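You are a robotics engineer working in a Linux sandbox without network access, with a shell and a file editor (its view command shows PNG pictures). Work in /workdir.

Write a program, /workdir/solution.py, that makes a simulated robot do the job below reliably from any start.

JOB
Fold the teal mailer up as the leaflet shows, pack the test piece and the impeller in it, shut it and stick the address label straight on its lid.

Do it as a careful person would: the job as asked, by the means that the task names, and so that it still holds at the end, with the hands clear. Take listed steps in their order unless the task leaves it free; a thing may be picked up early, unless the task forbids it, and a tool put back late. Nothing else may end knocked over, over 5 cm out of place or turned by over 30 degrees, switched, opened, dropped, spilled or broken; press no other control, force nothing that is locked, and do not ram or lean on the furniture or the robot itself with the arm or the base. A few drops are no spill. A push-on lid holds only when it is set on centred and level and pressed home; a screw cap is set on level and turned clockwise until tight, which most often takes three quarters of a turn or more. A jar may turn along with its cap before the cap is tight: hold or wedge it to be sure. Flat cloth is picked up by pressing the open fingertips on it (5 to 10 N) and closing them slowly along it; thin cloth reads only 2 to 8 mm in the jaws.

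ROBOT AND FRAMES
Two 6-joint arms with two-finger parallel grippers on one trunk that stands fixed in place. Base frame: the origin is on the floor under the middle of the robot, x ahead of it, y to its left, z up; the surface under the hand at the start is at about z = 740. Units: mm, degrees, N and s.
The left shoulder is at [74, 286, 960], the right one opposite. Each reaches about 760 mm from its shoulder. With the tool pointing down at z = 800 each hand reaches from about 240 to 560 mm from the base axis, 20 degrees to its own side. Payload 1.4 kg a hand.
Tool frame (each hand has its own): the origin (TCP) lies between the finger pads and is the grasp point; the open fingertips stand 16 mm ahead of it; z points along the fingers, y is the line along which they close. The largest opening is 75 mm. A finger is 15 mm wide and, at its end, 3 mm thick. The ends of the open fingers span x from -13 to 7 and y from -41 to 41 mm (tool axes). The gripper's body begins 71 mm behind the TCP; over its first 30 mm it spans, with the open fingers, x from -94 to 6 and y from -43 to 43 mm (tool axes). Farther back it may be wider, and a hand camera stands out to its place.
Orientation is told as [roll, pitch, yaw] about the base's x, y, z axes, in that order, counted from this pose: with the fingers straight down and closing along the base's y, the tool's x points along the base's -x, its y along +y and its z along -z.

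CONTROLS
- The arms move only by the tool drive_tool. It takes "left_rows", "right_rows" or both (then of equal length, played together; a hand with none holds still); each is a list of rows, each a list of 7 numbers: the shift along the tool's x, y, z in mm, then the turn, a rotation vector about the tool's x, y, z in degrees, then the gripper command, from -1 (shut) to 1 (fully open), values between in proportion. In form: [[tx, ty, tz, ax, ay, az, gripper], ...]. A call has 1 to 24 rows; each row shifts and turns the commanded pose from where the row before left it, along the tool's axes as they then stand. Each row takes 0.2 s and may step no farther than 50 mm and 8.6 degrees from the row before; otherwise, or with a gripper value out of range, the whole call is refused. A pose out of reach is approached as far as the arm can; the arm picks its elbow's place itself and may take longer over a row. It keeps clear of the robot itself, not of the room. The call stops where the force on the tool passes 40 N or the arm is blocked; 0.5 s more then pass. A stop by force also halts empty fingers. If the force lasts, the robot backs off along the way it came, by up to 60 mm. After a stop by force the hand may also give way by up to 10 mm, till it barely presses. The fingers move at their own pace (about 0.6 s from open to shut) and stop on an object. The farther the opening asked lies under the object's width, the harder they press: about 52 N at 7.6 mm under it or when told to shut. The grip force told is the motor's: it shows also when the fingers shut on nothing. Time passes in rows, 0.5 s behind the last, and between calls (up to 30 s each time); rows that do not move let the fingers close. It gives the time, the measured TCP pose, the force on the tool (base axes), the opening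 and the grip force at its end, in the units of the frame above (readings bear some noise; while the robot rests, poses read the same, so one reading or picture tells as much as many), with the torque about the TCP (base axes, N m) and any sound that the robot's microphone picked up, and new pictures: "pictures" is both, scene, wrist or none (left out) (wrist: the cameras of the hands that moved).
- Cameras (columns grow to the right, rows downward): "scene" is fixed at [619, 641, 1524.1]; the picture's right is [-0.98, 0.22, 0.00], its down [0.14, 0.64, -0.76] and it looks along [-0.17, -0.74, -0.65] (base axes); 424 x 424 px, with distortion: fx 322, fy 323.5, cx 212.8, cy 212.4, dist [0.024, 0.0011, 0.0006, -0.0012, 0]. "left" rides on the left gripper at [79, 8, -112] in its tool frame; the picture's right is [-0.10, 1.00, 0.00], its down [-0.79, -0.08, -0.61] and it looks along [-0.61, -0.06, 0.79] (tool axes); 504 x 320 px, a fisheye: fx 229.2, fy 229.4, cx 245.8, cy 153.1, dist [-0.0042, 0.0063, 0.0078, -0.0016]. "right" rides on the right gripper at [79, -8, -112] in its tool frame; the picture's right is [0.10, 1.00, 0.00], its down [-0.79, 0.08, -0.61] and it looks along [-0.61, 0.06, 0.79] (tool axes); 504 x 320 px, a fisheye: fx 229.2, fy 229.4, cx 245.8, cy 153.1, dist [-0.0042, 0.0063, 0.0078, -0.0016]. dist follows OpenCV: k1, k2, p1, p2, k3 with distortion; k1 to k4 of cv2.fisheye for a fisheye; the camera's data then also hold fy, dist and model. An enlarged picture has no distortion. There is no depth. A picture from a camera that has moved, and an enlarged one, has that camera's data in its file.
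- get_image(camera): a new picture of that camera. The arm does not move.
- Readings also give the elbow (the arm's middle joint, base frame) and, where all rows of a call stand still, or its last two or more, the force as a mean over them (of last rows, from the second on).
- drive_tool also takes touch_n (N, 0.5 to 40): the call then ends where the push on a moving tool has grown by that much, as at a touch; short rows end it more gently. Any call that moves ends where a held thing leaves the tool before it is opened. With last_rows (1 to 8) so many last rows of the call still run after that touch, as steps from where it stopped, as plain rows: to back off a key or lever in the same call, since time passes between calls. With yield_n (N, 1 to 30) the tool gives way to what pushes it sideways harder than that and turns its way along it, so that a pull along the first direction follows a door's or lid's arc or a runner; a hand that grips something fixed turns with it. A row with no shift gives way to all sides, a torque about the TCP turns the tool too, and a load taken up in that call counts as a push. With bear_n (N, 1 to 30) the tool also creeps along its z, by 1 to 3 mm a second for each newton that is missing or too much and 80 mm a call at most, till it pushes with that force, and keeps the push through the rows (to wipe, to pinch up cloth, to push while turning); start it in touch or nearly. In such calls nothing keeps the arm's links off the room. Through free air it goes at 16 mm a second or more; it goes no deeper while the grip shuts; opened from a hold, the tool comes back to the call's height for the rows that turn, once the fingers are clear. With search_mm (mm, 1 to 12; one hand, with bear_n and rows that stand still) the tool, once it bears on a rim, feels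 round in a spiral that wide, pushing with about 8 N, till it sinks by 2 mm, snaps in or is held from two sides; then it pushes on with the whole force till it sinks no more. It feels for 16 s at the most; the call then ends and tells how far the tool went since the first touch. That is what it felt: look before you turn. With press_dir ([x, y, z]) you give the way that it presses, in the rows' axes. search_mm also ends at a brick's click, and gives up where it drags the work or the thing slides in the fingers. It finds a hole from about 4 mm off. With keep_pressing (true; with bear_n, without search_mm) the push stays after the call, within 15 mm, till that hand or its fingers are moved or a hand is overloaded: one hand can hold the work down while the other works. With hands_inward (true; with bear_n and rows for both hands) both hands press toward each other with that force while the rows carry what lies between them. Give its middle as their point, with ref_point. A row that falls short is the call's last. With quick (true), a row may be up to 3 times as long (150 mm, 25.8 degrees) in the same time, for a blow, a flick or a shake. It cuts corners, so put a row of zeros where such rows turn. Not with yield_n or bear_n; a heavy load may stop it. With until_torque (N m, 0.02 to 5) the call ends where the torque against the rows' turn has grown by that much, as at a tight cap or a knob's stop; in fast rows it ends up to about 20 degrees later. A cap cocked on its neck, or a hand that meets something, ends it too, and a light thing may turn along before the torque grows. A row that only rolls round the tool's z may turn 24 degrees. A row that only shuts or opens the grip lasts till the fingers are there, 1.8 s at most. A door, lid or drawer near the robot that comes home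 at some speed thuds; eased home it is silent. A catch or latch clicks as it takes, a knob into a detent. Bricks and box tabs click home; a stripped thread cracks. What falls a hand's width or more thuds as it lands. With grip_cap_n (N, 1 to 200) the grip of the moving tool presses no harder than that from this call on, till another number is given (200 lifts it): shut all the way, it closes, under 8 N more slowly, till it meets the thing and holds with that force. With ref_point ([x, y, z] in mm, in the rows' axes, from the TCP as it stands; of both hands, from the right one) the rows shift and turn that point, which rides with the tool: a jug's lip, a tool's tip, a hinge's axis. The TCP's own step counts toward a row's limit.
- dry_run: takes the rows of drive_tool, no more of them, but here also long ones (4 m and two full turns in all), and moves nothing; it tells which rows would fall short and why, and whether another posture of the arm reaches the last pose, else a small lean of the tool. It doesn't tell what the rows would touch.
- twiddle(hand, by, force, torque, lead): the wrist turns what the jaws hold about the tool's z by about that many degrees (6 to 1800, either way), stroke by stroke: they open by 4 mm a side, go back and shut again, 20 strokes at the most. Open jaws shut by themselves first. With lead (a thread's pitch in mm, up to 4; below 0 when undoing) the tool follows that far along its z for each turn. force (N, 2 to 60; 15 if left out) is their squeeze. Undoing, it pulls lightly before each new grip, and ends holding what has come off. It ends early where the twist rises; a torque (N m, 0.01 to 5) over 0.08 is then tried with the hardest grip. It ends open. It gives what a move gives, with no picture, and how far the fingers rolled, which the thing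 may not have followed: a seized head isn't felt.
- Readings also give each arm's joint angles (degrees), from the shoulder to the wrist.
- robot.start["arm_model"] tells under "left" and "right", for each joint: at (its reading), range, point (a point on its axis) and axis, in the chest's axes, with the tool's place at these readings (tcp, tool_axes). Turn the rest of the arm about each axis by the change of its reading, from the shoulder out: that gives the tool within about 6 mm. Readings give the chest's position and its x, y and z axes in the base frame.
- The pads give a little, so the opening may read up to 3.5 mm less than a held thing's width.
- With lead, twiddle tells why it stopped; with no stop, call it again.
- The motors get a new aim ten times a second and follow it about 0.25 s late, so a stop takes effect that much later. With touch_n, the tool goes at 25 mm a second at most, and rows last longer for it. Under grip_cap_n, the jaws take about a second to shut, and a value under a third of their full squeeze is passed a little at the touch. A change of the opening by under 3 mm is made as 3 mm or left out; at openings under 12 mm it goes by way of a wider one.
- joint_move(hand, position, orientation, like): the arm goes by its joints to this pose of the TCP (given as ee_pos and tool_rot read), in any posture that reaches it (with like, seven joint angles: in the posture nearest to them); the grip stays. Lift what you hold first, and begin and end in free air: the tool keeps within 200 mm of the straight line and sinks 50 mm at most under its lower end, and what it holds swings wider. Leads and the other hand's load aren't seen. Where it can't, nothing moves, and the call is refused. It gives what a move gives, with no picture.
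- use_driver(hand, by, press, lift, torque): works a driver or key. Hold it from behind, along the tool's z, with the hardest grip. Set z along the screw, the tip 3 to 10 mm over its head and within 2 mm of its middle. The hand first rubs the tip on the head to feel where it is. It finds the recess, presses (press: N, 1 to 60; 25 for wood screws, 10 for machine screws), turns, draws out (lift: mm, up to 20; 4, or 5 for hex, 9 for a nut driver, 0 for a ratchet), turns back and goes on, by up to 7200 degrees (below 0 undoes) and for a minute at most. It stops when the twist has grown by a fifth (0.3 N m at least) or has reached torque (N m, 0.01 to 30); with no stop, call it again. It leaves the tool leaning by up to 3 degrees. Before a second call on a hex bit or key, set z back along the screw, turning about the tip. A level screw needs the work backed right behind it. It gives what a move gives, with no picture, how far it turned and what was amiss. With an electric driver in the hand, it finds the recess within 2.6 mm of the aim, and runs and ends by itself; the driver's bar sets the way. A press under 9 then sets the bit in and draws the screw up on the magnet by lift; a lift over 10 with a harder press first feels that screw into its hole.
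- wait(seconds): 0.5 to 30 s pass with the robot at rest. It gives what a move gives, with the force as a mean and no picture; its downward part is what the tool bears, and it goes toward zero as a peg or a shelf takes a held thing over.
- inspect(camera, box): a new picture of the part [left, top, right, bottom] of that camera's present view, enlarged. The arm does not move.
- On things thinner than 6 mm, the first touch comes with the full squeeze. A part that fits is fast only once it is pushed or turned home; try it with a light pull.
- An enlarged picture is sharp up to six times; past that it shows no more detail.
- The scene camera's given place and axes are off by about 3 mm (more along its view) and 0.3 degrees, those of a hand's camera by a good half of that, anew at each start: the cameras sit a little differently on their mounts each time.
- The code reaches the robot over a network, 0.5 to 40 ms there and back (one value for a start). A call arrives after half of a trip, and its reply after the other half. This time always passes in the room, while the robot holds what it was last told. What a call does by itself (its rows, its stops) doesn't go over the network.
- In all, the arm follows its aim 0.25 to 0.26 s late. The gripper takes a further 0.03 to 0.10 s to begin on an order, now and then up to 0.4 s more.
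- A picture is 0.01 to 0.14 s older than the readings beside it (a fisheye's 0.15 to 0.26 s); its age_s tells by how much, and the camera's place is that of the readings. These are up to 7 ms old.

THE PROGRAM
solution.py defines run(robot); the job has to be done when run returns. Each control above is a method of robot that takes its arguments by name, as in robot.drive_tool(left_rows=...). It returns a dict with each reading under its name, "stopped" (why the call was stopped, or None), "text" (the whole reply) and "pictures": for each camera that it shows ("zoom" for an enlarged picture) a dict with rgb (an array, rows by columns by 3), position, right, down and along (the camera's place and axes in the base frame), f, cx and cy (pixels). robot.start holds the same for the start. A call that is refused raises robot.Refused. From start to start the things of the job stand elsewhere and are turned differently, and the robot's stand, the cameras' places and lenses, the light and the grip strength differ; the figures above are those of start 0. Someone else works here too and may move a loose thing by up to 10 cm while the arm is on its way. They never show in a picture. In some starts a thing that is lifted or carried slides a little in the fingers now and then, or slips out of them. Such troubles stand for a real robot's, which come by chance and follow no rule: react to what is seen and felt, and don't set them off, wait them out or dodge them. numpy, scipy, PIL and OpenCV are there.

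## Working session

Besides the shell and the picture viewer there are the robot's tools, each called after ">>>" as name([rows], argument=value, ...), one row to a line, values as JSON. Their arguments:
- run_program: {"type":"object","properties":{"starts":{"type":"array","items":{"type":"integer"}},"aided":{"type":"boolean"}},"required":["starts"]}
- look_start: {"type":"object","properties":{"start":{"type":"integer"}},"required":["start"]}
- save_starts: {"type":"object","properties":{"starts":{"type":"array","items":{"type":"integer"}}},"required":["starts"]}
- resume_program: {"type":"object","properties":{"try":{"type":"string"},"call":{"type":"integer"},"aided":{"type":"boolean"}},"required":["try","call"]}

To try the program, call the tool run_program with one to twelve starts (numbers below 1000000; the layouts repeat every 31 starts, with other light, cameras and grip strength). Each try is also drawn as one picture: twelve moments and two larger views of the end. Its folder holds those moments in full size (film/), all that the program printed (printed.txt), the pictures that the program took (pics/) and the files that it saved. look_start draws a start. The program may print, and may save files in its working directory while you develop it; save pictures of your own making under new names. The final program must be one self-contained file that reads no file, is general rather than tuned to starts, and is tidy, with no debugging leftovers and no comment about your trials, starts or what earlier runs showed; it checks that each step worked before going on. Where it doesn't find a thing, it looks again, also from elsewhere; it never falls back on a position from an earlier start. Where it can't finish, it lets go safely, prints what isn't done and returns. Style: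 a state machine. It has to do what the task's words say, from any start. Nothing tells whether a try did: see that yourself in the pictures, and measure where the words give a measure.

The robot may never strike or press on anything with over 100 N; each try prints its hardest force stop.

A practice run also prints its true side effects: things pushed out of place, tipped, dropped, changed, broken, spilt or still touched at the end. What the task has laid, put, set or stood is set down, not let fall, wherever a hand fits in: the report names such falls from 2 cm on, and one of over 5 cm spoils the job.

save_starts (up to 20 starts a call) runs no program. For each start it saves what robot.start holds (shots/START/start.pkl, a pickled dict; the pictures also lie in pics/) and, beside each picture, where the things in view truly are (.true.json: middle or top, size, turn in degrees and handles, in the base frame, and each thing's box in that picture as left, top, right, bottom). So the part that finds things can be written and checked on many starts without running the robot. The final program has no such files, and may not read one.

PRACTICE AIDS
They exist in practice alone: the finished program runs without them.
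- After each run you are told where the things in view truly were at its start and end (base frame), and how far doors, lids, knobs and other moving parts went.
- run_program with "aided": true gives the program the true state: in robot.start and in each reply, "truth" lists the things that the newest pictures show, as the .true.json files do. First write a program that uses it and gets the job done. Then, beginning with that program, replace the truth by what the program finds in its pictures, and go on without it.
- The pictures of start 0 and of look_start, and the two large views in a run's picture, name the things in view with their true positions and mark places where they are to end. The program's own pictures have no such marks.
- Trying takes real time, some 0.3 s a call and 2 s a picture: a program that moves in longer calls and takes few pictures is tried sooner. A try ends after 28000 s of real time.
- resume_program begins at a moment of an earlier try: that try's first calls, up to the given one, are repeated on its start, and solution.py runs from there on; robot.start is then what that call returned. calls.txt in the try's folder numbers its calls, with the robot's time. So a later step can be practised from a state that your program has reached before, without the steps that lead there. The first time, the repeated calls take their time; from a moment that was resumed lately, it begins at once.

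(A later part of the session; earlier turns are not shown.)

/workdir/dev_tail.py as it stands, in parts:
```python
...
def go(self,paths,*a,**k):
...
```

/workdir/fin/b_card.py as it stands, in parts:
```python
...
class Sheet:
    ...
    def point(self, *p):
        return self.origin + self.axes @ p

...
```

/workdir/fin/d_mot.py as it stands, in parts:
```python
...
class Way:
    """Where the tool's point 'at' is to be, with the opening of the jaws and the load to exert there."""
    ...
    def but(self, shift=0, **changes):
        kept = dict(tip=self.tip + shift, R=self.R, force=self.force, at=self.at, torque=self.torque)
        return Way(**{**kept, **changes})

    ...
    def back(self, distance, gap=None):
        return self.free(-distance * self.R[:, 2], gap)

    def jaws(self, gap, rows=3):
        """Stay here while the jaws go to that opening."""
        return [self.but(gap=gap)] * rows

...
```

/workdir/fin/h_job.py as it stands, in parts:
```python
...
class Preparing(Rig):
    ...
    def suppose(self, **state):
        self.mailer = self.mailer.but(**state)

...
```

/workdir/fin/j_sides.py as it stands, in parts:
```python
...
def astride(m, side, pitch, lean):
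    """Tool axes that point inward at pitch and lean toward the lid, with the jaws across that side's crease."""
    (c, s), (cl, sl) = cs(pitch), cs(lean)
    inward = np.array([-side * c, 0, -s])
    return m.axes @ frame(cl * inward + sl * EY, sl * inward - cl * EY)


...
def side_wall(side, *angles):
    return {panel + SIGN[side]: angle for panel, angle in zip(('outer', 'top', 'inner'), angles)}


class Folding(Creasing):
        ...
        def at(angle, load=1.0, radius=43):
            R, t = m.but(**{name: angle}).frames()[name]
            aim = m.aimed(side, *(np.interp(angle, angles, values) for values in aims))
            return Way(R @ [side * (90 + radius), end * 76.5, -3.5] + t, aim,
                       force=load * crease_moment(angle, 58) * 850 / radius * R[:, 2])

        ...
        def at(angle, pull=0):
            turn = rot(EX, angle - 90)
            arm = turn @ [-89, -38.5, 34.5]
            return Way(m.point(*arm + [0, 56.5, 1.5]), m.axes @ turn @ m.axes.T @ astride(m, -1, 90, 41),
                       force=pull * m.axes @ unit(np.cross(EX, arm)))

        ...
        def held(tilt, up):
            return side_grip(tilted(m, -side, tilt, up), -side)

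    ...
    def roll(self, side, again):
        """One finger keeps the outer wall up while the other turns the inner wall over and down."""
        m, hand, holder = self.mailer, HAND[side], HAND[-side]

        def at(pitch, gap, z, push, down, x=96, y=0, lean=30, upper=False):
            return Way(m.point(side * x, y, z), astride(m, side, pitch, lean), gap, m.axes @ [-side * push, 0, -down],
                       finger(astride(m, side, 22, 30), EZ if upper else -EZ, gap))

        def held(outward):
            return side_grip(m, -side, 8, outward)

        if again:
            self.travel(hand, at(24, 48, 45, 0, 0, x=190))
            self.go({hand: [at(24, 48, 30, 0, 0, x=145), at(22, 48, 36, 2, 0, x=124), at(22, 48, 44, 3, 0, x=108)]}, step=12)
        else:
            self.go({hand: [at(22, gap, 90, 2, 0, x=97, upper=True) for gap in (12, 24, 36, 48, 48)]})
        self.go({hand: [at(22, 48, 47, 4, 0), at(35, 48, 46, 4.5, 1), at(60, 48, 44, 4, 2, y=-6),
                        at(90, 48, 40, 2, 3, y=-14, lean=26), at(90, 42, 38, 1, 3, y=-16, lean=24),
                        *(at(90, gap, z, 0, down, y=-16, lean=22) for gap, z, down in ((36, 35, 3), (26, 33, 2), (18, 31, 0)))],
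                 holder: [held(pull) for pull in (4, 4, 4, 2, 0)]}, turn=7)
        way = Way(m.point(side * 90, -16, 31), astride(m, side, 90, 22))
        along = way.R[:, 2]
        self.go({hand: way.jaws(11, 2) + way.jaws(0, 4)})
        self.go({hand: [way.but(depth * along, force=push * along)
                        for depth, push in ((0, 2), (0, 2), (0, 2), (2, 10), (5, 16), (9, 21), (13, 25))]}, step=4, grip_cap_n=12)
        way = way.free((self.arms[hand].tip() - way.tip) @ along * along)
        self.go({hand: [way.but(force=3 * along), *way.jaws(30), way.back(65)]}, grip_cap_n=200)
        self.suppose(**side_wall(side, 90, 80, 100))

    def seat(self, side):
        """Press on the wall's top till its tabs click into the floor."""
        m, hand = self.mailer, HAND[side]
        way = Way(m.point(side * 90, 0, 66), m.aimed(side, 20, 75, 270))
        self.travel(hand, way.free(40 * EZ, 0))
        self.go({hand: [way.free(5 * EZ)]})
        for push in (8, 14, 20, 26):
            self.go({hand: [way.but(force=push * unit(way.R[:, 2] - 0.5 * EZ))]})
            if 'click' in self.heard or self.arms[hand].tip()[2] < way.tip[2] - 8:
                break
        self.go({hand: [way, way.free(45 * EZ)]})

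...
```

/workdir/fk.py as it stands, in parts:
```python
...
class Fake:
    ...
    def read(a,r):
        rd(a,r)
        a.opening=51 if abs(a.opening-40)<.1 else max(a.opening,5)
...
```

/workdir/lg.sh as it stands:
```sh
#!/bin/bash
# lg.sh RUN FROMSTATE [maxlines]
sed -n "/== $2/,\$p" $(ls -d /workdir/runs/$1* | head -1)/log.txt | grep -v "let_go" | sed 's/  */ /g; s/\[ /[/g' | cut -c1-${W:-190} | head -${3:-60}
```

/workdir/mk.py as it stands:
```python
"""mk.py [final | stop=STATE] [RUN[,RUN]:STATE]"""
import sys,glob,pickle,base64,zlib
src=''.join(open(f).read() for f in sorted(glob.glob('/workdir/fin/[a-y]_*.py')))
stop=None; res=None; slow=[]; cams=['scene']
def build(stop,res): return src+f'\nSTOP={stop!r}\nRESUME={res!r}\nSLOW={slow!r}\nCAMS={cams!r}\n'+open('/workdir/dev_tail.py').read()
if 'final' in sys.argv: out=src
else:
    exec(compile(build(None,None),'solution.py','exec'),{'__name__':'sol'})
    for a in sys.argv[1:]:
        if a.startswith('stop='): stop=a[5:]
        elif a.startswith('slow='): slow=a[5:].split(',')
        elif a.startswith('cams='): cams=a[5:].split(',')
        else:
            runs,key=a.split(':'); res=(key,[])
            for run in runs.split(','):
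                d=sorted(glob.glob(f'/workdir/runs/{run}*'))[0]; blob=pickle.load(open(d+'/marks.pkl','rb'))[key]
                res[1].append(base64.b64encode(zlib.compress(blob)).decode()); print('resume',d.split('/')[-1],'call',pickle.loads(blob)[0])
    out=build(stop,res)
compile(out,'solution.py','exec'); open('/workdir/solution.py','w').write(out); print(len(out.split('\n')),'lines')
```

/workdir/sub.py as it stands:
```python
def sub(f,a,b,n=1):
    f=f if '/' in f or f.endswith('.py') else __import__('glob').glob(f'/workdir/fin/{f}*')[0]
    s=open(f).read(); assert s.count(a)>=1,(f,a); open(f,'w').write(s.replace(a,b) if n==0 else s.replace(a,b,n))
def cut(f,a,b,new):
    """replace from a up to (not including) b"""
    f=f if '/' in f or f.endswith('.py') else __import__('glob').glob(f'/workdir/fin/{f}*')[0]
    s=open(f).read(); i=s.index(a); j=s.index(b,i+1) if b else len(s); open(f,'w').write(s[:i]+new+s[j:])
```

```bash
cd /workdir; ./lg.sh 074 close_side1 130 | sed 's/ f[E]*+=[0-9/]*//; s/ [fb]E[+-]=[0-9/]*//g'
```

```text
[262 536s] == close_side1
[266 540s] fit [0, 1] seen 0.94 box 420,57,-92 tilt 0 err 1.6,-2.8,0.5 f=89/91 b=91/91
[268 547s] raise_side:1521 l tip [-89.4 0.6 17. ] err [-1.5 3.6 -0.1] push [0.2 -0.6 0.4] gap 2.2
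[269 548s] raise_side:1522 r tip [179.9 -1.3 99.2] err [-1.6 -1.3 -1.5] push [1.2 -0.6 0.2] gap 0.0
[270 551s] raise_side:1523 r tip [93. -3. 91.6] err [-6.4 -3. 2.3] push [2.6 -1.7 1.4] gap 0.0
[270 551s] raise_side:1523 l tip [-90.4 -2.2 14.7] err [-0.4 0.8 0.7] push [2. 0.1 -8.3] gap 2.2
[273 552s] fit [2, 3] seen 0.83 box 420,60,-91 tilt 1 err 0.7,-4.3,0.8 f=89/91 b=90 outer+=89/90 top+=5/5 inner+=4/4 outer-=0/7
[273 552s] rather [17773, 7730]
[274 555s] roll:1542 r tip [92.3 -1.3 92.3] err [-4.7 -1.3 2.3] push [0.6 -0.8 0.1] gap 48.5
[275 559s] roll:1543 r tip [91.4 -4.8 41.9] err [-4.6 11.2 10.9] push [-0.1 -0.3 -2.9] gap 18.1
[275 559s] roll:1543 l tip [-90.5 -2.3 13.7] err [-0.5 0.7 -0.3] push [-0.2 -1.2 -6. ] gap 2.2
[276 561s] roll:1549 r tip [83.2 -5.5 42. ] err [-6.8 10.5 11. ] push [0.4 -0.6 -1.5] gap 14.2
[277 564s] roll:1550 r tip [82.1 10.6 15.3] err [-7.9 21.7 -3.6] push [0.8 6.4 -18.6] gap 17.0
[278 567s] roll:1553 r tip [89.3 -33. 67.5] err [-0.7 -1.8 -1.1] push [0.1 0.4 -0.4] gap 29.6
[282 570s] fit [4, 5] seen 0.83 box 423,61,-89 tilt 0 err 0.7,-2.2,0.3 f=89/88 b=90/90 outer+=90 top+=80/79 inner+=100 outer-=0/7
[282 570s] rather [1772]
[284 575s] seat:1561 r tip [87.3 0.3 70.2] err [-2.7 0.3 -0.8] push [0.2 0.6 -1.3] gap 0.0
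[285 576s] heard click, click
[285 576s] seat:1563 r tip [86.8 -0.1 66.7] err [-3.2 -0.1 0.7] push [-0.4 2.3 -9.7] gap 0.0
[286 578s] seat:1566 r tip [89.5 -0.7 110. ] err [-0.5 -0.7 -1. ] push [0.2 0.1 -0.6] gap 0.0
[286 578s] end cpu 5 box 423,61,-89 tilt 0 err 0.7,-2.2,0.3 f=89/88 b=90 outer+=90/90 top+=90/83 inner+=90/96 outer-=0/7
[286 578s] == hand_over
[288 584s] hand_over:1589 r tip [89.5 -4.3 14.5] err [-0.5 -1.3 0.5] push [-0.1 0.6 -7.6] gap 8.5
[289 587s] release:1596 l tip [-88.3 -41.2 90.1] err [-0.3 -1.7 -0.9] push [-0.1 -0.3 1. ] gap 30.1
[289 587s] end cpu 0 box 423,62,-89 tilt 0 err 0.7,-3.2,0.3 f=89/88 b=90/90 outer+=90/90 top+=90/83 inner+=90/97 outer-=0/7
[289 587s] == close_side-1
[293 591s] fit [6, 7] seen 0.79 box 423,62,-89 tilt 0 err 0.8,-4.4,0.6 f=88/88 b=90/90 outer+=90/90 top+=90/83 inner+=90/97
[295 597s] raise_side:1521 r tip [88.7 -3.6 13.9] err [0.7 -0.6 -3.2] push [0.7 -0.6 2.1] gap 8.5
[296 599s] raise_side:1522 l tip [-180.3 -1.9 98.8] err [1.1 -1.9 -1.9] push [-0.4 -0. 0.3] gap 0.0
[297 602s] raise_side:1523 l tip [-95.5 -3.5 90.4] err [3.9 -3.5 1.1] push [0.6 -0.1 -0.1] gap 0.0
[297 602s] raise_side:1523 r tip [91.1 -2.5 15. ] err [1.1 0.5 1. ] push [-2.4 0.8 -10.1] gap 8.6
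[300 603s] fit [8, 9] seen 0.91 box 425,59,-89 tilt 0 err 0.9,-2.1,-0.1 f=88 b=90 outer+=90/90 top+=90/84 inner+=90/97 outer-=89/89 top-=5/4 inner-=4/
[300 603s] rather [20600, 8917]
[301 606s] roll:1542 l tip [-92.2 -2.9 90.8] err [4.8 -2.9 0.8] push [-0.4 -1. -1.1] gap 47.8
[302 610s] roll:1543 l tip [-92.8 -3.2 40.4] err [3.2 12.8 9.4] push [0.1 -0.4 -2.4] gap 19.0
[302 610s] roll:1543 r tip [90.2 -3.2 14.9] err [0.2 -0.2 0.9] push [-0.4 0.9 -10.6] gap 8.6
[303 612s] roll:1549 l tip [-84.7 -4. 40.6] err [5.3 12. 9.6] push [-0.5 -0.6 -1.1] gap 14.3
[304 614s] roll:1550 l tip [-84.2 4.3 24.8] err [5.8 15.4 5.9] push [-0.1 8.6 -22. ] gap 19.4
[305 617s] heard click, click
[305 617s] roll:1553 l tip [-90.1 -37.1 77.3] err [-0.1 -1.7 -1.6] push [-0.1 -0.1 0.6] gap 29.8
[309 621s] fit [10, 11] seen 0.89 box 426,59,-89 tilt 0 err 1.5,-4.1,-0.8 f=88/88 b=89/90 outer+=90/90 top+=90/84 inner+=90/97 outer-=90 top-=80 inner-=100
[309 621s] rather [2012]
[311 627s] seat:1561 l tip [-89.5 -1.7 68.6] err [0.5 -1.7 -2.4] push [-0.2 -0.2 0.6] gap 0.0
[312 628s] seat:1563 l tip [-87.7 -2.1 67.5] err [2.3 -2.1 1.5] push [0.1 2.1 -8.9] gap 0.0
[313 630s] seat:1566 l tip [-88.5 0.3 112.9] err [1.5 0.3 1.9] push [-0.2 0.9 -1.9] gap 0.0
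[313 630s] end cpu 5 box 426,59,-89 tilt 0 err 1.5,-4.1,-0.8 f=88/88 b=89 outer+=90/90 top+=90/84 inner+=90/97 outer-=90/90 top-=90/82 inner-=90/97
[313 630s] == releaseright
[314 632s] release:1596 r tip [87.7 -40.3 88.7] err [-0.7 -0.8 -2.3] push [0.1 0.2 -0.2] gap 29.6
[314 632s] end cpu 0 box 426,59,-89 tilt 0 err 1.5,-4.1,-0.8 f=88 b=89 outer+=90/90 top+=90/83 inner+=90/96 outer-=90/90 top-=90/82 inner-=90/97
```

```bash
cd /workdir; cat > /tmp/e.py <<'E'
exec(open('/workdir/sub.py').read())
cut('j_','        self.go({hand: [at(22, 48, 47, 4, 0), at(35','        self.suppose(**side_wall(side, 90, 80, 100))','''        self.go({hand: [at(22, 48, 47, 4, 0), at(35, 48, 46, 4.5, 1), at(60, 48, 44, 4, 2, y=-4),
                        at(90, 48, 40, 2, 3, y=-12, lean=26), at(90, 42, 36, 1, 4, y=-12, lean=24),
                        *(at(90, gap, z, 0, 5, y=-z / 3, lean=22) for gap, z in ((37, 30), (33, 20), (29, 11), (20, 11)))],
                 holder: [held(pull) for pull in (4, 4, 4, 2, 0)]}, turn=7)
        # A hard pinch scrapes the tabs over the floor to their slots, and a light one lets them drop in.
        way = Way(m.point(side * 90, -4, 11), astride(m, side, 90, 22))
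        self.go({hand: way.jaws(11, 2) + way.jaws(0, 4)})
        self.go({hand: way.jaws(0, 4) + [way.but(force=8 * way.R[:, 2])] * 4}, grip_cap_n=7)
        self.go({hand: [way, *way.jaws(30), way.back(80)]}, grip_cap_n=200)
''')
E
python3 /tmp/e.py; python3 mk.py 072:close_side1
```

```text
resume 072_start0 call 262
1744 lines
```

>>> resume_program(try="072_start0", call=262, aided=true)

```text
start 0: the program ran to its end; ended at 799 s after 128 calls; force stops 0; side effects: none; picture: runs/075_start0/film.png
truly, at the start (base frame, mm): teal mailer middle [487.0, -158.0, 741.0], turned 99.0 degrees; test piece middle [434.0, 111.0, 749.0], turned 162.0 degrees; teal mailer inside top [483.0, -158.0, 743.0], turned 99.0 degrees; impeller middle [428.0, 209.0, 749.0], turned -119.0 degrees; address label middle [477.0, -477.0, 815.0], turned -125.0 degrees; teal mailer lid middle [315.0, -185.0, 741.0], turned to -0.0 degrees (shut 90.0, open 0.0); teal mailer back wall middle [400.0, -172.0, 741.0], turned to -0.0 degrees (shut 90.0, open 0.0); teal mailer left lid wing middle [331.0, -289.0, 741.0], turned to 0.0 degrees (shut 90.0, open 0.0); teal mailer tuck flap middle [233.0, -198.0, 741.0], turned to -0.0 degrees (shut 90.0, open 0.0); teal mailer left back ear middle [420.0, -285.0, 741.0], turned to 0.0 degrees (shut 90.0, open 0.0); teal mailer right lid wing middle [298.0, -81.0, 741.0], turned to 0.0 degrees (shut 90.0, open 0.0); teal mailer right back ear middle [384.0, -58.0, 741.0], turned to 0.0 degrees (shut 90.0, open 0.0); teal mailer left outer wall middle [507.0, -281.0, 741.0], turned to -0.0 degrees (shut 90.0, open 0.0); teal mailer right inner wall middle [457.0, 34.0, 741.0], turned to 0.0 degrees (shut 90.0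, open 0.0); teal mailer right wall top middle [462.0, 0.0, 741.0], turned to 0.0 degrees (shut 90.0, open 0.0); teal mailer right outer wall middle [468.0, -34.0, 741.0], turned to -0.0 degrees (shut 90.0, open 0.0)
truly, at the end (base frame, mm): teal mailer middle [430.0, 83.0, 741.0], turned -87.0 degrees; test piece middle [546.0, 381.0, 749.0], turned -81.0 degrees; teal mailer inside top [434.0, 84.0, 743.0], turned -87.0 degrees; impeller middle [423.0, 440.0, 749.0], turned -98.0 degrees; address label middle [477.0, -477.0, 815.0], turned -125.0 degrees; teal mailer left wall top middle [426.0, 173.0, 805.0], turned to 80.9 degrees (shut 90.0, open 0.0); teal mailer right wall top middle [434.0, -7.0, 805.0], turned to 83.7 degrees (shut 90.0, open 0.0); teal mailer left lid wing middle [482.0, 191.0, 860.0], turned to -0.5 degrees (shut 90.0, open 0.0); teal mailer right front ear middle [402.0, -8.0, 772.0], turned to 89.8 degrees (shut 90.0, open 0.0); teal mailer right inner wall middle [434.0, -3.0, 774.0], turned to 95.6 degrees (shut 90.0, open 0.0); teal mailer right outer wall middle [434.0, -10.0, 773.0], turned to 89.6 degrees (shut 90.0, open 0.0); teal mailer left inner wall middle [426.0, 170.0, 775.0], turned to 98.3 degrees (shut 90.0, open 0.0); teal mailer left outer wall middle [426.0, 177.0, 773.0], turned to 89.6 degrees (shut 90.0, open 0.0); teal mailer lid middle [486.0, 86.0, 859.0], turned to -1.5 degrees (shut 90.0, open 0.0); teal mailer right lid wing middle [491.0, -19.0, 860.0], turned to 0.2 degrees (shut 90.0, open 0.0); teal mailer front wall middle [373.0, 81.0, 773.0], turned to 89.9 degrees (shut 90.0, open 0.0)
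truly, parts that move: teal mailer lid turns from 90 (shut) to 0 (open) degrees: -0 at the start, -1.6 to -0 on the way, -1.5 at the end; teal mailer back wall turns from 90 (shut) to 0 (open) degrees: -0 at the start, -0 to 91.2 on the way, 90.7 at the end; teal mailer left lid wing turns from 90 (shut) to 0 (open) degrees: 0 at the start, -0.6 to 0 on the way, -0.5 at the end; teal mailer tuck flap turns from 90 (shut) to 0 (open) degrees: -0 at the start, -1.2 to -0 on the way, -0.9 at the end; teal mailer left back ear turns from 90 (shut) to 0 (open) degrees: 0 at the start, 0 to 92 on the way, 90 at the end; teal mailer right lid wing turns from 90 (shut) to 0 (open) degrees: 0 at the start, 0 to 0.3 on the way, 0.2 at the end; teal mailer right back ear turns from 90 (shut) to 0 (open) degrees: 0 at the start, 0 to 97.6 on the way, 89.8 at the end; teal mailer left outer wall turns from 90 (shut) to 0 (open) degrees: -0 at the start, -0 to 90.4 on the way, 89.6 at the end
```

```bash
cd /workdir; ./lg.sh 075 close_side1 130 | sed 's/ f[E]*+=[0-9/]*//; s/ [fb]E[+-]=[0-9/]*//g' | grep -v "raise_side\|release"
```

```text
[262 536s] == close_side1
[266 540s] fit [0, 1] seen 0.94 box 420,57,-92 tilt 0 err 1.6,-2.8,0.5 f=89/91 b=91/91
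[273 552s] fit [2, 3] seen 0.84 box 420,60,-91 tilt 1 err 1.0,-4.4,0.8 f=89/91 b=90 outer+=89/90 top+=5/5 inner+=4/4 outer-=0/7
[273 552s] rather [17699, 7527]
[274 555s] roll:1542 r tip [92.4 -2.2 91.9] err [-4.6 -2.2 1.9] push [0.3 -0.5 0.2] gap 48.5
[275 560s] roll:1543 r tip [91.8 -7.6 13.3] err [-4.2 -3.9 2.3] push [0.5 0.9 -6.1] gap 21.2
[275 560s] roll:1543 l tip [-90.4 -1.6 13.6] err [-0.4 1.4 -0.4] push [-0.2 -1. -6.2] gap 2.2
[276 561s] roll:1549 r tip [88.1 -7.6 12.8] err [-1.9 -3.6 1.8] push [0.2 0.7 -0.9] gap 8.6
[277 564s] roll:1550 r tip [87.6 -7.6 13. ] err [-2.4 -3.6 2. ] push [0.2 3.6 -8.4] gap 8.6
[278 566s] roll:1551 r tip [89.8 -35.1 84.6] err [-0.2 -1.1 -0.6] push [0.4 -0.4 1.2] gap 29.6
[282 570s] fit [4, 5] seen 0.82 box 421,62,-89 tilt 0 err 0.5,-2.9,0.3 f=89/91 b=90/91 outer+=90 top+=80/70 inner+=100 outer-=0/7
[282 570s] rather [1704]
[284 575s] seat:1559 r tip [88.9 -2.9 70.3] err [-1.1 -2.9 -0.7] push [0.4 0.4 -0.7] gap 0.0
[285 576s] seat:1561 r tip [89.1 -3.2 67.8] err [-0.9 -3.2 1.8] push [-0.3 2.3 -9.6] gap 0.0
[286 577s] seat:1561 r tip [89.2 -2.5 68.2] err [-0.8 -2.5 2.2] push [-0.6 3.2 -15.7] gap 0.0
[287 578s] seat:1561 r tip [89.3 -1.9 68.7] err [-0.7 -1.9 2.7] push [-1. 4. -21.7] gap 0.0
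[288 579s] seat:1561 r tip [91.4 -4. 63.7] err [1.4 -4. -2.3] push [-1.1 4.5 -27. ] gap 0.0
[289 581s] seat:1564 r tip [89.7 -2.3 109.5] err [-0.3 -2.3 -1.5] push [0.2 0.4 -1.5] gap 0.0
[292 598s] roll:1540 r tip [101. -6.1 42.5] err [-7. -6.1 -1.5] push [0.9 -1. 1.1] gap 48.4
[293 602s] roll:1543 r tip [94.5 -19.2 4.1] err [-1.5 -15.5 -6.9] push [1. 1.3 -3.5] gap 18.2
[293 602s] roll:1543 l tip [-90.4 -1.5 13.8] err [-0.4 1.5 -0.2] push [-0. -0.8 -6.9] gap 2.2
[294 604s] roll:1549 r tip [88.7 -16.8 3.9] err [-1.3 -12.8 -7.1] push [0.9 1.1 1.8] gap 8.4
[295 606s] roll:1550 r tip [88.8 -15.4 4. ] err [-1.2 -11.4 -7. ] push [0.8 3.6 -5.6] gap 9.1
[296 609s] roll:1551 r tip [89. -37.1 81.3] err [-1. -3.2 -3.9] push [0.2 0.3 0.3] gap 30.5
[300 613s] fit [6, 7] seen 0.69 box 420,64,-88 tilt 0 err 1.1,-3.3,0.2 f=89/91 b=92/91 outer+=90 top+=80 inner+=100 outer-=0/7
[300 613s] rather [-1101]
[303 623s] roll:1540 r tip [102.1 -6.4 41.5] err [-5.9 -6.4 -2.5] push [0.2 -0.9 0.7] gap 48.2
[304 627s] roll:1543 r tip [93.8 -15.5 4. ] err [-2.2 -11.8 -7. ] push [1. 0.8 -2.9] gap 18.1
[304 627s] roll:1543 l tip [-90.7 -1.8 13.7] err [-0.7 1.2 -0.3] push [-0. -1.1 -6.3] gap 2.2
[305 629s] roll:1549 r tip [88. -13.4 4.2] err [-2. -9.4 -6.8] push [0.9 0.6 2.2] gap 8.4
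[306 631s] roll:1550 r tip [87.6 -13.2 4. ] err [-2.4 -9.2 -7. ] push [1. 3.1 -5. ] gap 9.1
[307 634s] roll:1551 r tip [90. -36.8 84.3] err [-0. -2.8 -0.9] push [0. 0.4 -0.4] gap 30.4
[311 638s] fit [8, 9] seen 0.69 box 419,66,-87 tilt 0 err 1.3,-1.6,-0.1 f=89/91 b=92/91 lid=-3/-2 outer+=90 top+=80 inner+=100 outer-=0/7
[311 638s] rather [-1089]
[313 646s] roll:1540 r tip [100.9 -6.4 44.4] err [-7.1 -6.4 0.4] push [0.6 -0.8 1. ] gap 47.6
[314 651s] roll:1543 r tip [94.3 -16.1 3.9] err [-1.7 -12.4 -7.1] push [1. 0.9 -2.7] gap 20.2
[314 651s] roll:1543 l tip [-90.3 -0.8 13.9] err [-0.3 2.2 -0.1] push [-0.1 -1.3 -5.9] gap 2.2
[315 653s] roll:1549 r tip [89.4 -12.7 4.3] err [-0.6 -8.7 -6.7] push [1. 0. 3.2] gap 8.4
[316 655s] roll:1550 r tip [88.5 -12.2 4.2] err [-1.5 -8.2 -6.8] push [1.2 2.6 -3.7] gap 9.1
[317 658s] roll:1551 r tip [90.6 -35.8 83.8] err [0.6 -1.8 -1.4] push [0.2 -0. 1. ] gap 30.5
[321 661s] fit [10, 11] seen 0.84 box 419,69,-87 tilt 0 err 1.1,-2.1,0.4 f=89/91 b=92/91 outer+=90 top+=80 inner+=100 outer-=0/7
[321 661s] rather [1813]
[323 666s] seat:1559 r tip [87.5 -0.6 71.8] err [-2.5 -0.6 0.8] push [0.2 0.7 -1.3] gap 0.0
[324 667s] heard click, click
[324 667s] seat:1561 r tip [86.6 -2.6 66.9] err [-3.4 -2.6 0.9] push [-0. 2.3 -9.5] gap 0.0
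[325 668s] seat:1564 r tip [87.6 0. 111.9] err [-2.4 0. 0.9] push [0.1 1.1 -2.6] gap 0.0
[325 668s] end cpu 16 box 419,69,-87 tilt 0 err 1.1,-2.1,0.4 f=89/91 b=92 outer+=90/90 top+=90/81 inner+=90/98 outer-=0/7
[325 668s] == hand_over
[327 675s] hand_over:1587 r tip [89.8 -4.3 18. ] err [-0.2 -1.3 4. ] push [-0.1 0.7 -7.4] gap 8.6
[328 678s] end cpu 0 box 420,70,-86 tilt 0 err 0.1,-3.1,-0.6 f=89/91 b=92/91 outer+=90/90 top+=90/84 inner+=90/97 outer-=0/7
[328 678s] == close_side-1
[332 682s] fit [12, 13] seen 0.79 box 420,70,-86 tilt 0 err 0.9,-3.7,-0.1 f=91/90 b=91/91 outer+=90/90 top+=90/84 inner+=90/97
[339 694s] fit [14, 15] seen 0.92 box 424,73,-87 tilt 1 err 1.2,-3.6,0.3 f=91/90 b=92 outer+=90/90 top+=90/84 inner+=90/96 outer-=91/90 top-=5/5 inner
[339 694s] rather [21129, 9207]
[340 696s] roll:1542 l tip [-93.6 -2.8 91.4] err [3.4 -2.8 1.4] push [0.6 -0.3 -1. ] gap 47.9
[341 700s] roll:1543 l tip [-93.5 -6.5 12.1] err [2.5 -2.8 1.1] push [-0.5 0.9 -5.4] gap 21.8
[341 700s] roll:1543 r tip [89.3 -4.1 18.3] err [-0.7 -1.1 4.3] push [-0.3 1.2 -10.9] gap 8.6
[342 702s] roll:1549 l tip [-90.4 -6.8 11.8] err [-0.4 -2.8 0.8] push [-0. 0.7 -0.6] gap 8.6
[343 705s] roll:1550 l tip [-90.5 -6.7 11.9] err [-0.5 -2.7 0.9] push [-0. 3.6 -8. ] gap 8.6
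[344 707s] roll:1551 l tip [-90.5 -36.9 85.7] err [-0.5 -2.9 0.5] push [0. 0.4 -0.6] gap 29.6
[348 711s] fit [16, 17] seen 0.62 box 425,72,-87 tilt 0 err 1.1,6.4,0.3 f=91/90 b=90/91 outer+=90/90 top+=90/84 inner+=90/96 outer-=90 top-=80 inner-=100
[348 711s] rather [452]
[350 716s] seat:1559 l tip [-89.7 -0.7 70. ] err [0.3 -0.7 -1. ] push [-0.1 -0.1 -0.1] gap 0.0
[351 716s] seat:1561 l tip [-89. -2.4 65.9] err [1. -2.4 -0.1] push [0.2 1.8 -8.7] gap 0.0
[352 718s] seat:1561 l tip [-88.6 -2.1 65.9] err [1.4 -2.1 -0.1] push [0.5 2.7 -14.7] gap 0.0
[353 718s] seat:1561 l tip [-89.9 -0.9 66.2] err [0.1 -0.9 0.2] push [1.1 2.9 -19.5] gap 0.0
[354 719s] seat:1561 l tip [-90.6 -3.4 62.1] err [-0.6 -3.4 -3.9] push [1.2 3.5 -25.1] gap 0.0
[355 722s] seat:1564 l tip [-91.1 -1.1 109.8] err [-1.1 -1.1 -1.2] push [-0. -0.5 0.1] gap 0.0
[358 734s] roll:1540 l tip [-102.4 -8.1 43.7] err [5.6 -8.1 -0.3] push [1.2 -0.2 -0.2] gap 47.9
[359 739s] STOP stopped in row 18 (left hand): the held thing left the tool; the commanded pose is now the measured one
[360 740s] roll:1543 l tip [-91.8 -20.5 3.9] err [4.2 -16.8 -7.1] push [-1.4 0.9 -2. ] gap 19.9
[360 740s] roll:1543 r tip [93.4 -3.4 18.5] err [3.4 -0.4 4.5] push [-0.8 1.1 -11. ] gap 8.6
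[361 741s] roll:1549 l tip [-87.5 -13.4 5.5] err [2.5 -9.4 -5.5] push [-1. -0. 3.1] gap 8.5
[362 744s] roll:1550 l tip [-87.3 -13.3 5.8] err [2.7 -9.3 -5.2] push [-0.9 2.8 -4.6] gap 9.2
[363 746s] roll:1551 l tip [-91.1 -34. 83.1] err [-1.1 -0. -2.1] push [0.2 -0.2 0.2] gap 29.5
[367 750s] fit [18, 19] seen 0.66 box 428,78,-87 tilt 0 err 0.8,5.3,-0.2 f=91/90 b=88/91 lid=5/-1 outer+=90/90 top+=90/85 inner+=90/96 outer-=90 top-=80 inn
[367 750s] rather [411]
[369 754s] seat:1559 l tip [-91.7 -1.4 69.6] err [-1.7 -1.4 -1.4] push [0.2 0.1 -0.4] gap 0.0
[370 755s] seat:1561 l tip [-91.7 -2.6 65.5] err [-1.7 -2.6 -0.5] push [0.6 1.7 -8.6] gap 0.0
[371 756s] seat:1561 l tip [-90.8 -2.2 65.7] err [-0.8 -2.2 -0.3] push [0.7 2.8 -15. ] gap 0.0
[372 757s] seat:1561 l tip [-90.5 -1.6 66.3] err [-0.5 -1.6 0.3] push [1. 3.8 -21.4] gap 0.0
[373 758s] seat:1561 l tip [-92.1 -3.7 62.1] err [-2.1 -3.7 -3.9] push [1.3 3.8 -26. ] gap 0.0
[374 760s] seat:1564 l tip [-91.5 0.3 110.8] err [-1.5 0.3 -0.2] push [0.2 0.1 -1.2] gap 0.0
[377 773s] roll:1540 l tip [-103.7 -6.2 43.4] err [4.3 -6.2 -0.6] push [1.9 0.6 0.8] gap 47.8
[378 778s] roll:1543 l tip [-92.2 -17.8 4. ] err [3.8 -14.2 -7. ] push [-1.3 0.5 -1.3] gap 20.2
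[378 778s] roll:1543 r tip [92.8 -4. 18.4] err [2.8 -1. 4.4] push [-0.7 1.1 -11. ] gap 8.6
[379 779s] roll:1549 l tip [-87.8 -14.5 5.4] err [2.2 -10.5 -5.6] push [-1. 0. 3.4] gap 8.6
[380 782s] roll:1550 l tip [-87.9 -14.2 5.6] err [2.1 -10.2 -5.4] push [-0.9 2.7 -3.9] gap 9.2
[381 784s] roll:1551 l tip [-91.5 -32.9 86.8] err [-1.5 1.1 1.6] push [0.4 0.3 -1.3] gap 29.6
[385 788s] fit [20, 21] seen 0.90 box 429,83,-87 tilt 0 err 1.6,-3.4,-0.9 f=91/90 b=89/91 outer+=90/90 top+=90/85 inner+=90/96 outer-=90 top-=80/74 inner-=1
[385 788s] rather [2319]
[387 794s] seat:1559 l tip [-89. 0.1 69.1] err [1. 0.1 -1.9] push [-0.1 0. 0. ] gap 0.0
[388 795s] heard click, click
[388 795s] seat:1561 l tip [-86.4 -0. 68.1] err [3.6 -0. 2.1] push [0. 2.3 -9.7] gap 0.0
[389 797s] seat:1564 l tip [-88.5 -1.7 110.5] err [1.5 -1.7 -0.5] push [-0.3 0.5 -0.9] gap 0.0
[389 797s] end cpu 13 box 429,83,-87 tilt 0 err 1.6,-3.4,-0.9 f=91/90 b=89 outer+=90/90 top+=90/85 inner+=90/96 outer-=90/90 top-=90/81 inner-=90/98
[390 799s] end cpu 0 box 430,83,-87 tilt 0 err 0.6,-3.4,-0.9 f=91 b=89 outer+=90/90 top+=90/84 inner+=90/96 outer-=90/90 top-=90/81 inner-=90/98
```

```bash
cd /workdir; cat > /tmp/e.py <<'E'
exec(open('/workdir/sub.py').read())
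sub('j_','((37, 30), (33, 20), (29, 11), (20, 11))','((37, 30), (33, 21), (29, 14), (20, 14))')
cut('j_','        # A hard pinch','        self.suppose(**side_wall(side, 90, 80, 100))','''        # A hard pinch scrapes the tabs over the floor to their slots; a lighter one slides down and takes them in.
        way = Way(m.point(side * 90, -4, 14), astride(m, side, 90, 22))
        along = way.R[:, 2]
        self.go({hand: way.jaws(11, 2) + way.jaws(0, 4)})
        self.go({hand: way.jaws(0) + [way.but(depth * along, force=push * along)
                                      for depth, push in ((2, 12), (5, 20), (8, 26), (8, 26))]}, step=4, grip_cap_n=12)
        self.go({hand: [way, *way.jaws(30), way.back(80)]}, grip_cap_n=200)
''')
sub('j_','way = Way(m.point(side * 90, 0, 66), m.aimed','way = Way(m.point(side * 88, 0, 66), m.aimed')
E
python3 /tmp/e.py; python3 mk.py 072:close_side1
```

```text
resume 072_start0 call 262
1746 lines
```

>>> resume_program(try="072_start0", call=262, aided=true)

```text
start 0: the program ran to its end; ended at 632 s after 52 calls; force stops 0; side effects: none; picture: runs/076_start0/film.png
truly, at the start (base frame, mm): teal mailer middle [487.0, -158.0, 741.0], turned 99.0 degrees; test piece middle [434.0, 111.0, 749.0], turned 162.0 degrees; teal mailer inside top [483.0, -158.0, 743.0], turned 99.0 degrees; impeller middle [428.0, 209.0, 749.0], turned -119.0 degrees; address label middle [477.0, -477.0, 815.0], turned -125.0 degrees; teal mailer lid middle [315.0, -185.0, 741.0], turned to -0.0 degrees (shut 90.0, open 0.0); teal mailer back wall middle [400.0, -172.0, 741.0], turned to -0.0 degrees (shut 90.0, open 0.0); teal mailer left lid wing middle [331.0, -289.0, 741.0], turned to 0.0 degrees (shut 90.0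, open 0.0); teal mailer tuck flap middle [233.0, -198.0, 741.0], turned to -0.0 degrees (shut 90.0, open 0.0); teal mailer left back ear middle [420.0, -285.0, 741.0], turned to 0.0 degrees (shut 90.0, open 0.0); teal mailer right lid wing middle [298.0, -81.0, 741.0], turned to 0.0 degrees (shut 90.0, open 0.0); teal mailer right back ear middle [384.0, -58.0, 741.0], turned to 0.0 degrees (shut 90.0, open 0.0); teal mailer left outer wall middle [507.0, -281.0, 741.0], turned to -0.0 degrees (shut 90.0, open 0.0); teal mailer right inner wall middle [457.0, 34.0, 741.0], turned to 0.0 degrees (shut 90.0, open 0.0); teal mailer right wall top middle [462.0, 0.0, 741.0], turned to 0.0 degrees (shut 90.0, open 0.0); teal mailer right outer wall middle [468.0, -34.0, 741.0], turned to -0.0 degrees (shut 90.0, open 0.0)
truly, at the end (base frame, mm): teal mailer middle [427.0, 62.0, 741.0], turned -89.0 degrees; test piece middle [546.0, 381.0, 749.0], turned -81.0 degrees; teal mailer inside top [431.0, 62.0, 743.0], turned -89.0 degrees; impeller middle [423.0, 440.0, 749.0], turned -98.0 degrees; address label middle [477.0, -477.0, 815.0], turned -125.0 degrees; teal mailer left wall top middle [426.0, 152.0, 805.0], turned to 84.1 degrees (shut 90.0, open 0.0); teal mailer right wall top middle [429.0, -28.0, 805.0], turned to 83.6 degrees (shut 90.0, open 0.0); teal mailer left lid wing middle [483.0, 168.0, 860.0], turned to -0.6 degrees (shut 90.0, open 0.0); teal mailer right front ear middle [398.0, -29.0, 772.0], turned to 89.8 degrees (shut 90.0, open 0.0); teal mailer right inner wall middle [429.0, -24.0, 774.0], turned to 95.7 degrees (shut 90.0, open 0.0); teal mailer right outer wall middle [429.0, -31.0, 773.0], turned to 89.6 degrees (shut 90.0, open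 0.0); teal mailer left inner wall middle [426.0, 148.0, 774.0], turned to 95.2 degrees (shut 90.0, open 0.0); teal mailer left outer wall middle [426.0, 156.0, 773.0], turned to 89.6 degrees (shut 90.0, open 0.0); teal mailer lid middle [485.0, 63.0, 859.0], turned to -1.4 degrees (shut 90.0, open 0.0); teal mailer right lid wing middle [486.0, -42.0, 860.0], turned to 0.2 degrees (shut 90.0, open 0.0); teal mailer front wall middle [371.0, 61.0, 773.0], turned to 90.3 degrees (shut 90.0, open 0.0)
truly, parts that move: teal mailer lid turns from 90 (shut) to 0 (open) degrees: -0 at the start, -1.5 to -0 on the way, -1.4 at the end; teal mailer back wall turns from 90 (shut) to 0 (open) degrees: -0 at the start, -0 to 91.1 on the way, 90.3 at the end; teal mailer left lid wing turns from 90 (shut) to 0 (open) degrees: 0 at the start, -0.6 to 0 on the way, -0.6 at the end; teal mailer tuck flap turns from 90 (shut) to 0 (open) degrees: -0 at the start, -1.2 to -0 on the way, -1.1 at the end; teal mailer left back ear turns from 90 (shut) to 0 (open) degrees: 0 at the start, 0 to 92.2 on the way, 89.6 at the end; teal mailer right lid wing turns from 90 (shut) to 0 (open) degrees: 0 at the start, 0 to 0.3 on the way, 0.2 at the end; teal mailer right back ear turns from 90 (shut) to 0 (open) degrees: 0 at the start, 0 to 97.6 on the way, 89.8 at the end; teal mailer left outer wall turns from 90 (shut) to 0 (open) degrees: -0 at the start, -0 to 90.4 on the way, 89.6 at the end
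```

```bash
cd /workdir; ./lg.sh 076 close_side1 130 | sed 's/ f[E]*+=[0-9/]*//; s/ [fb]E[+-]=[0-9/]*//g' | grep -v "raise_side\|release\|roll:154[0-3]" | cut -c1-150
```

```text
[262 536s] == close_side1
[266 540s] fit [0, 1] seen 0.94 box 420,57,-92 tilt 0 err 1.7,-2.8,0.5 f=89/91 b=91/91
[273 552s] fit [2, 3] seen 0.84 box 420,60,-90 tilt 1 err 0.9,-4.2,-0.2 f=89/91 b=90 outer+=89/89 top+=5/5 inner+=4/4 outer-=0/7
[273 552s] rather [17279, 7397]
[276 560s] roll:1550 r tip [88.3 -8.4 12.4] err [-1.7 -4.4 -1.6] push [0.5 0.2 0.9] gap 8.5
[277 562s] heard click, click
[277 562s] roll:1551 r tip [86.5 -2.4 4.4] err [-3.5 -1.4 -2.1] push [0.4 9.6 -24. ] gap 9.4
[278 566s] roll:1553 r tip [90.2 -35.9 86.3] err [0.2 -1.9 -1.9] push [0.2 -0. 0.5] gap 29.6
[282 570s] fit [4, 5] seen 0.83 box 422,62,-88 tilt 0 err 0.4,-2.7,-0.2 f=89/91 b=90/91 outer+=90 top+=80/82 inner+=100 outer-=0/7
[282 570s] rather [1706]
[284 575s] seat:1561 r tip [86.4 -1.7 70.1] err [-1.6 -1.7 -0.9] push [0.2 0.7 -1. ] gap 0.0
[285 576s] seat:1563 r tip [86.9 -2.3 66.4] err [-1.1 -2.3 0.4] push [-0.3 1.9 -8.6] gap 0.0
[286 577s] seat:1566 r tip [85.6 -1.1 109.2] err [-2.4 -1.1 -1.8] push [0.2 0.8 -1.6] gap 0.0
[286 577s] end cpu 4 box 421,62,-88 tilt 0 err 1.4,-2.7,-0.2 f=89/91 b=90 outer+=90/90 top+=90/82 inner+=90/98 outer-=0/7
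[286 577s] == hand_over
[288 584s] hand_over:1589 r tip [90.1 -5.4 16.7] err [0.1 -2.4 2.7] push [0.1 0.4 -6.8] gap 8.6
[289 586s] end cpu 0 box 421,62,-88 tilt 0 err 1.4,-2.7,-0.2 f=89/91 b=90/91 outer+=90/90 top+=90/84 inner+=90/96 outer-=0/7
[289 586s] == close_side-1
[293 590s] fit [6, 7] seen 0.79 box 422,62,-88 tilt 0 err 0.6,-3.7,-0.1 f=91/91 b=90/91 outer+=90/90 top+=90/84 inner+=90/96
[300 602s] fit [8, 9] seen 0.91 box 425,62,-88 tilt 0 err 1.4,-2.2,-0.7 f=91 b=90 outer+=90/90 top+=90/84 inner+=90/96 outer-=90/90 top-=5/4 inner-=4/
[300 602s] rather [20636, 8833]
[303 611s] roll:1550 l tip [-89.5 -8.1 14.6] err [0.5 -4.1 0.6] push [-0.2 0.8 -0.6] gap 8.5
[304 614s] heard click, click
[304 614s] roll:1551 l tip [-88.7 -2.7 5.3] err [1.3 -1.7 -1.3] push [-0.3 9.8 -24.1] gap 9.1
[305 617s] roll:1553 l tip [-92. -38.3 84.7] err [-2. -4.3 -3.5] push [0.1 0.1 1.2] gap 30.5
[309 621s] fit [10, 11] seen 0.90 box 427,62,-89 tilt 0 err 1.4,-3.7,-0.4 f=91/90 b=89/90 outer+=90/90 top+=90/84 inner+=90/96 outer-=90 top-=80 inner
[309 621s] rather [2070]
[311 627s] seat:1561 l tip [-87.1 -0.5 69.3] err [0.9 -0.5 -1.7] push [-0.2 0.1 -0.4] gap 0.0
[312 628s] seat:1563 l tip [-87.3 -0.8 67.3] err [0.7 -0.8 1.3] push [0.4 1.7 -8.5] gap 0.0
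[313 629s] seat:1566 l tip [-88.6 -0.5 110.7] err [-0.6 -0.5 -0.3] push [0. -0.1 0.1] gap 0.0
[313 629s] end cpu 4 box 427,62,-89 tilt 0 err 1.4,-3.7,-0.4 f=91/90 b=89 outer+=90/90 top+=90/84 inner+=90/96 outer-=90/90 top-=90/84 inner-=90/95
[314 632s] end cpu 0 box 427,62,-89 tilt 0 err 1.4,-3.7,-0.4 f=91 b=89 outer+=90/90 top+=90/84 inner+=90/96 outer-=90/90 top-=90/84 inner-=90/95
```

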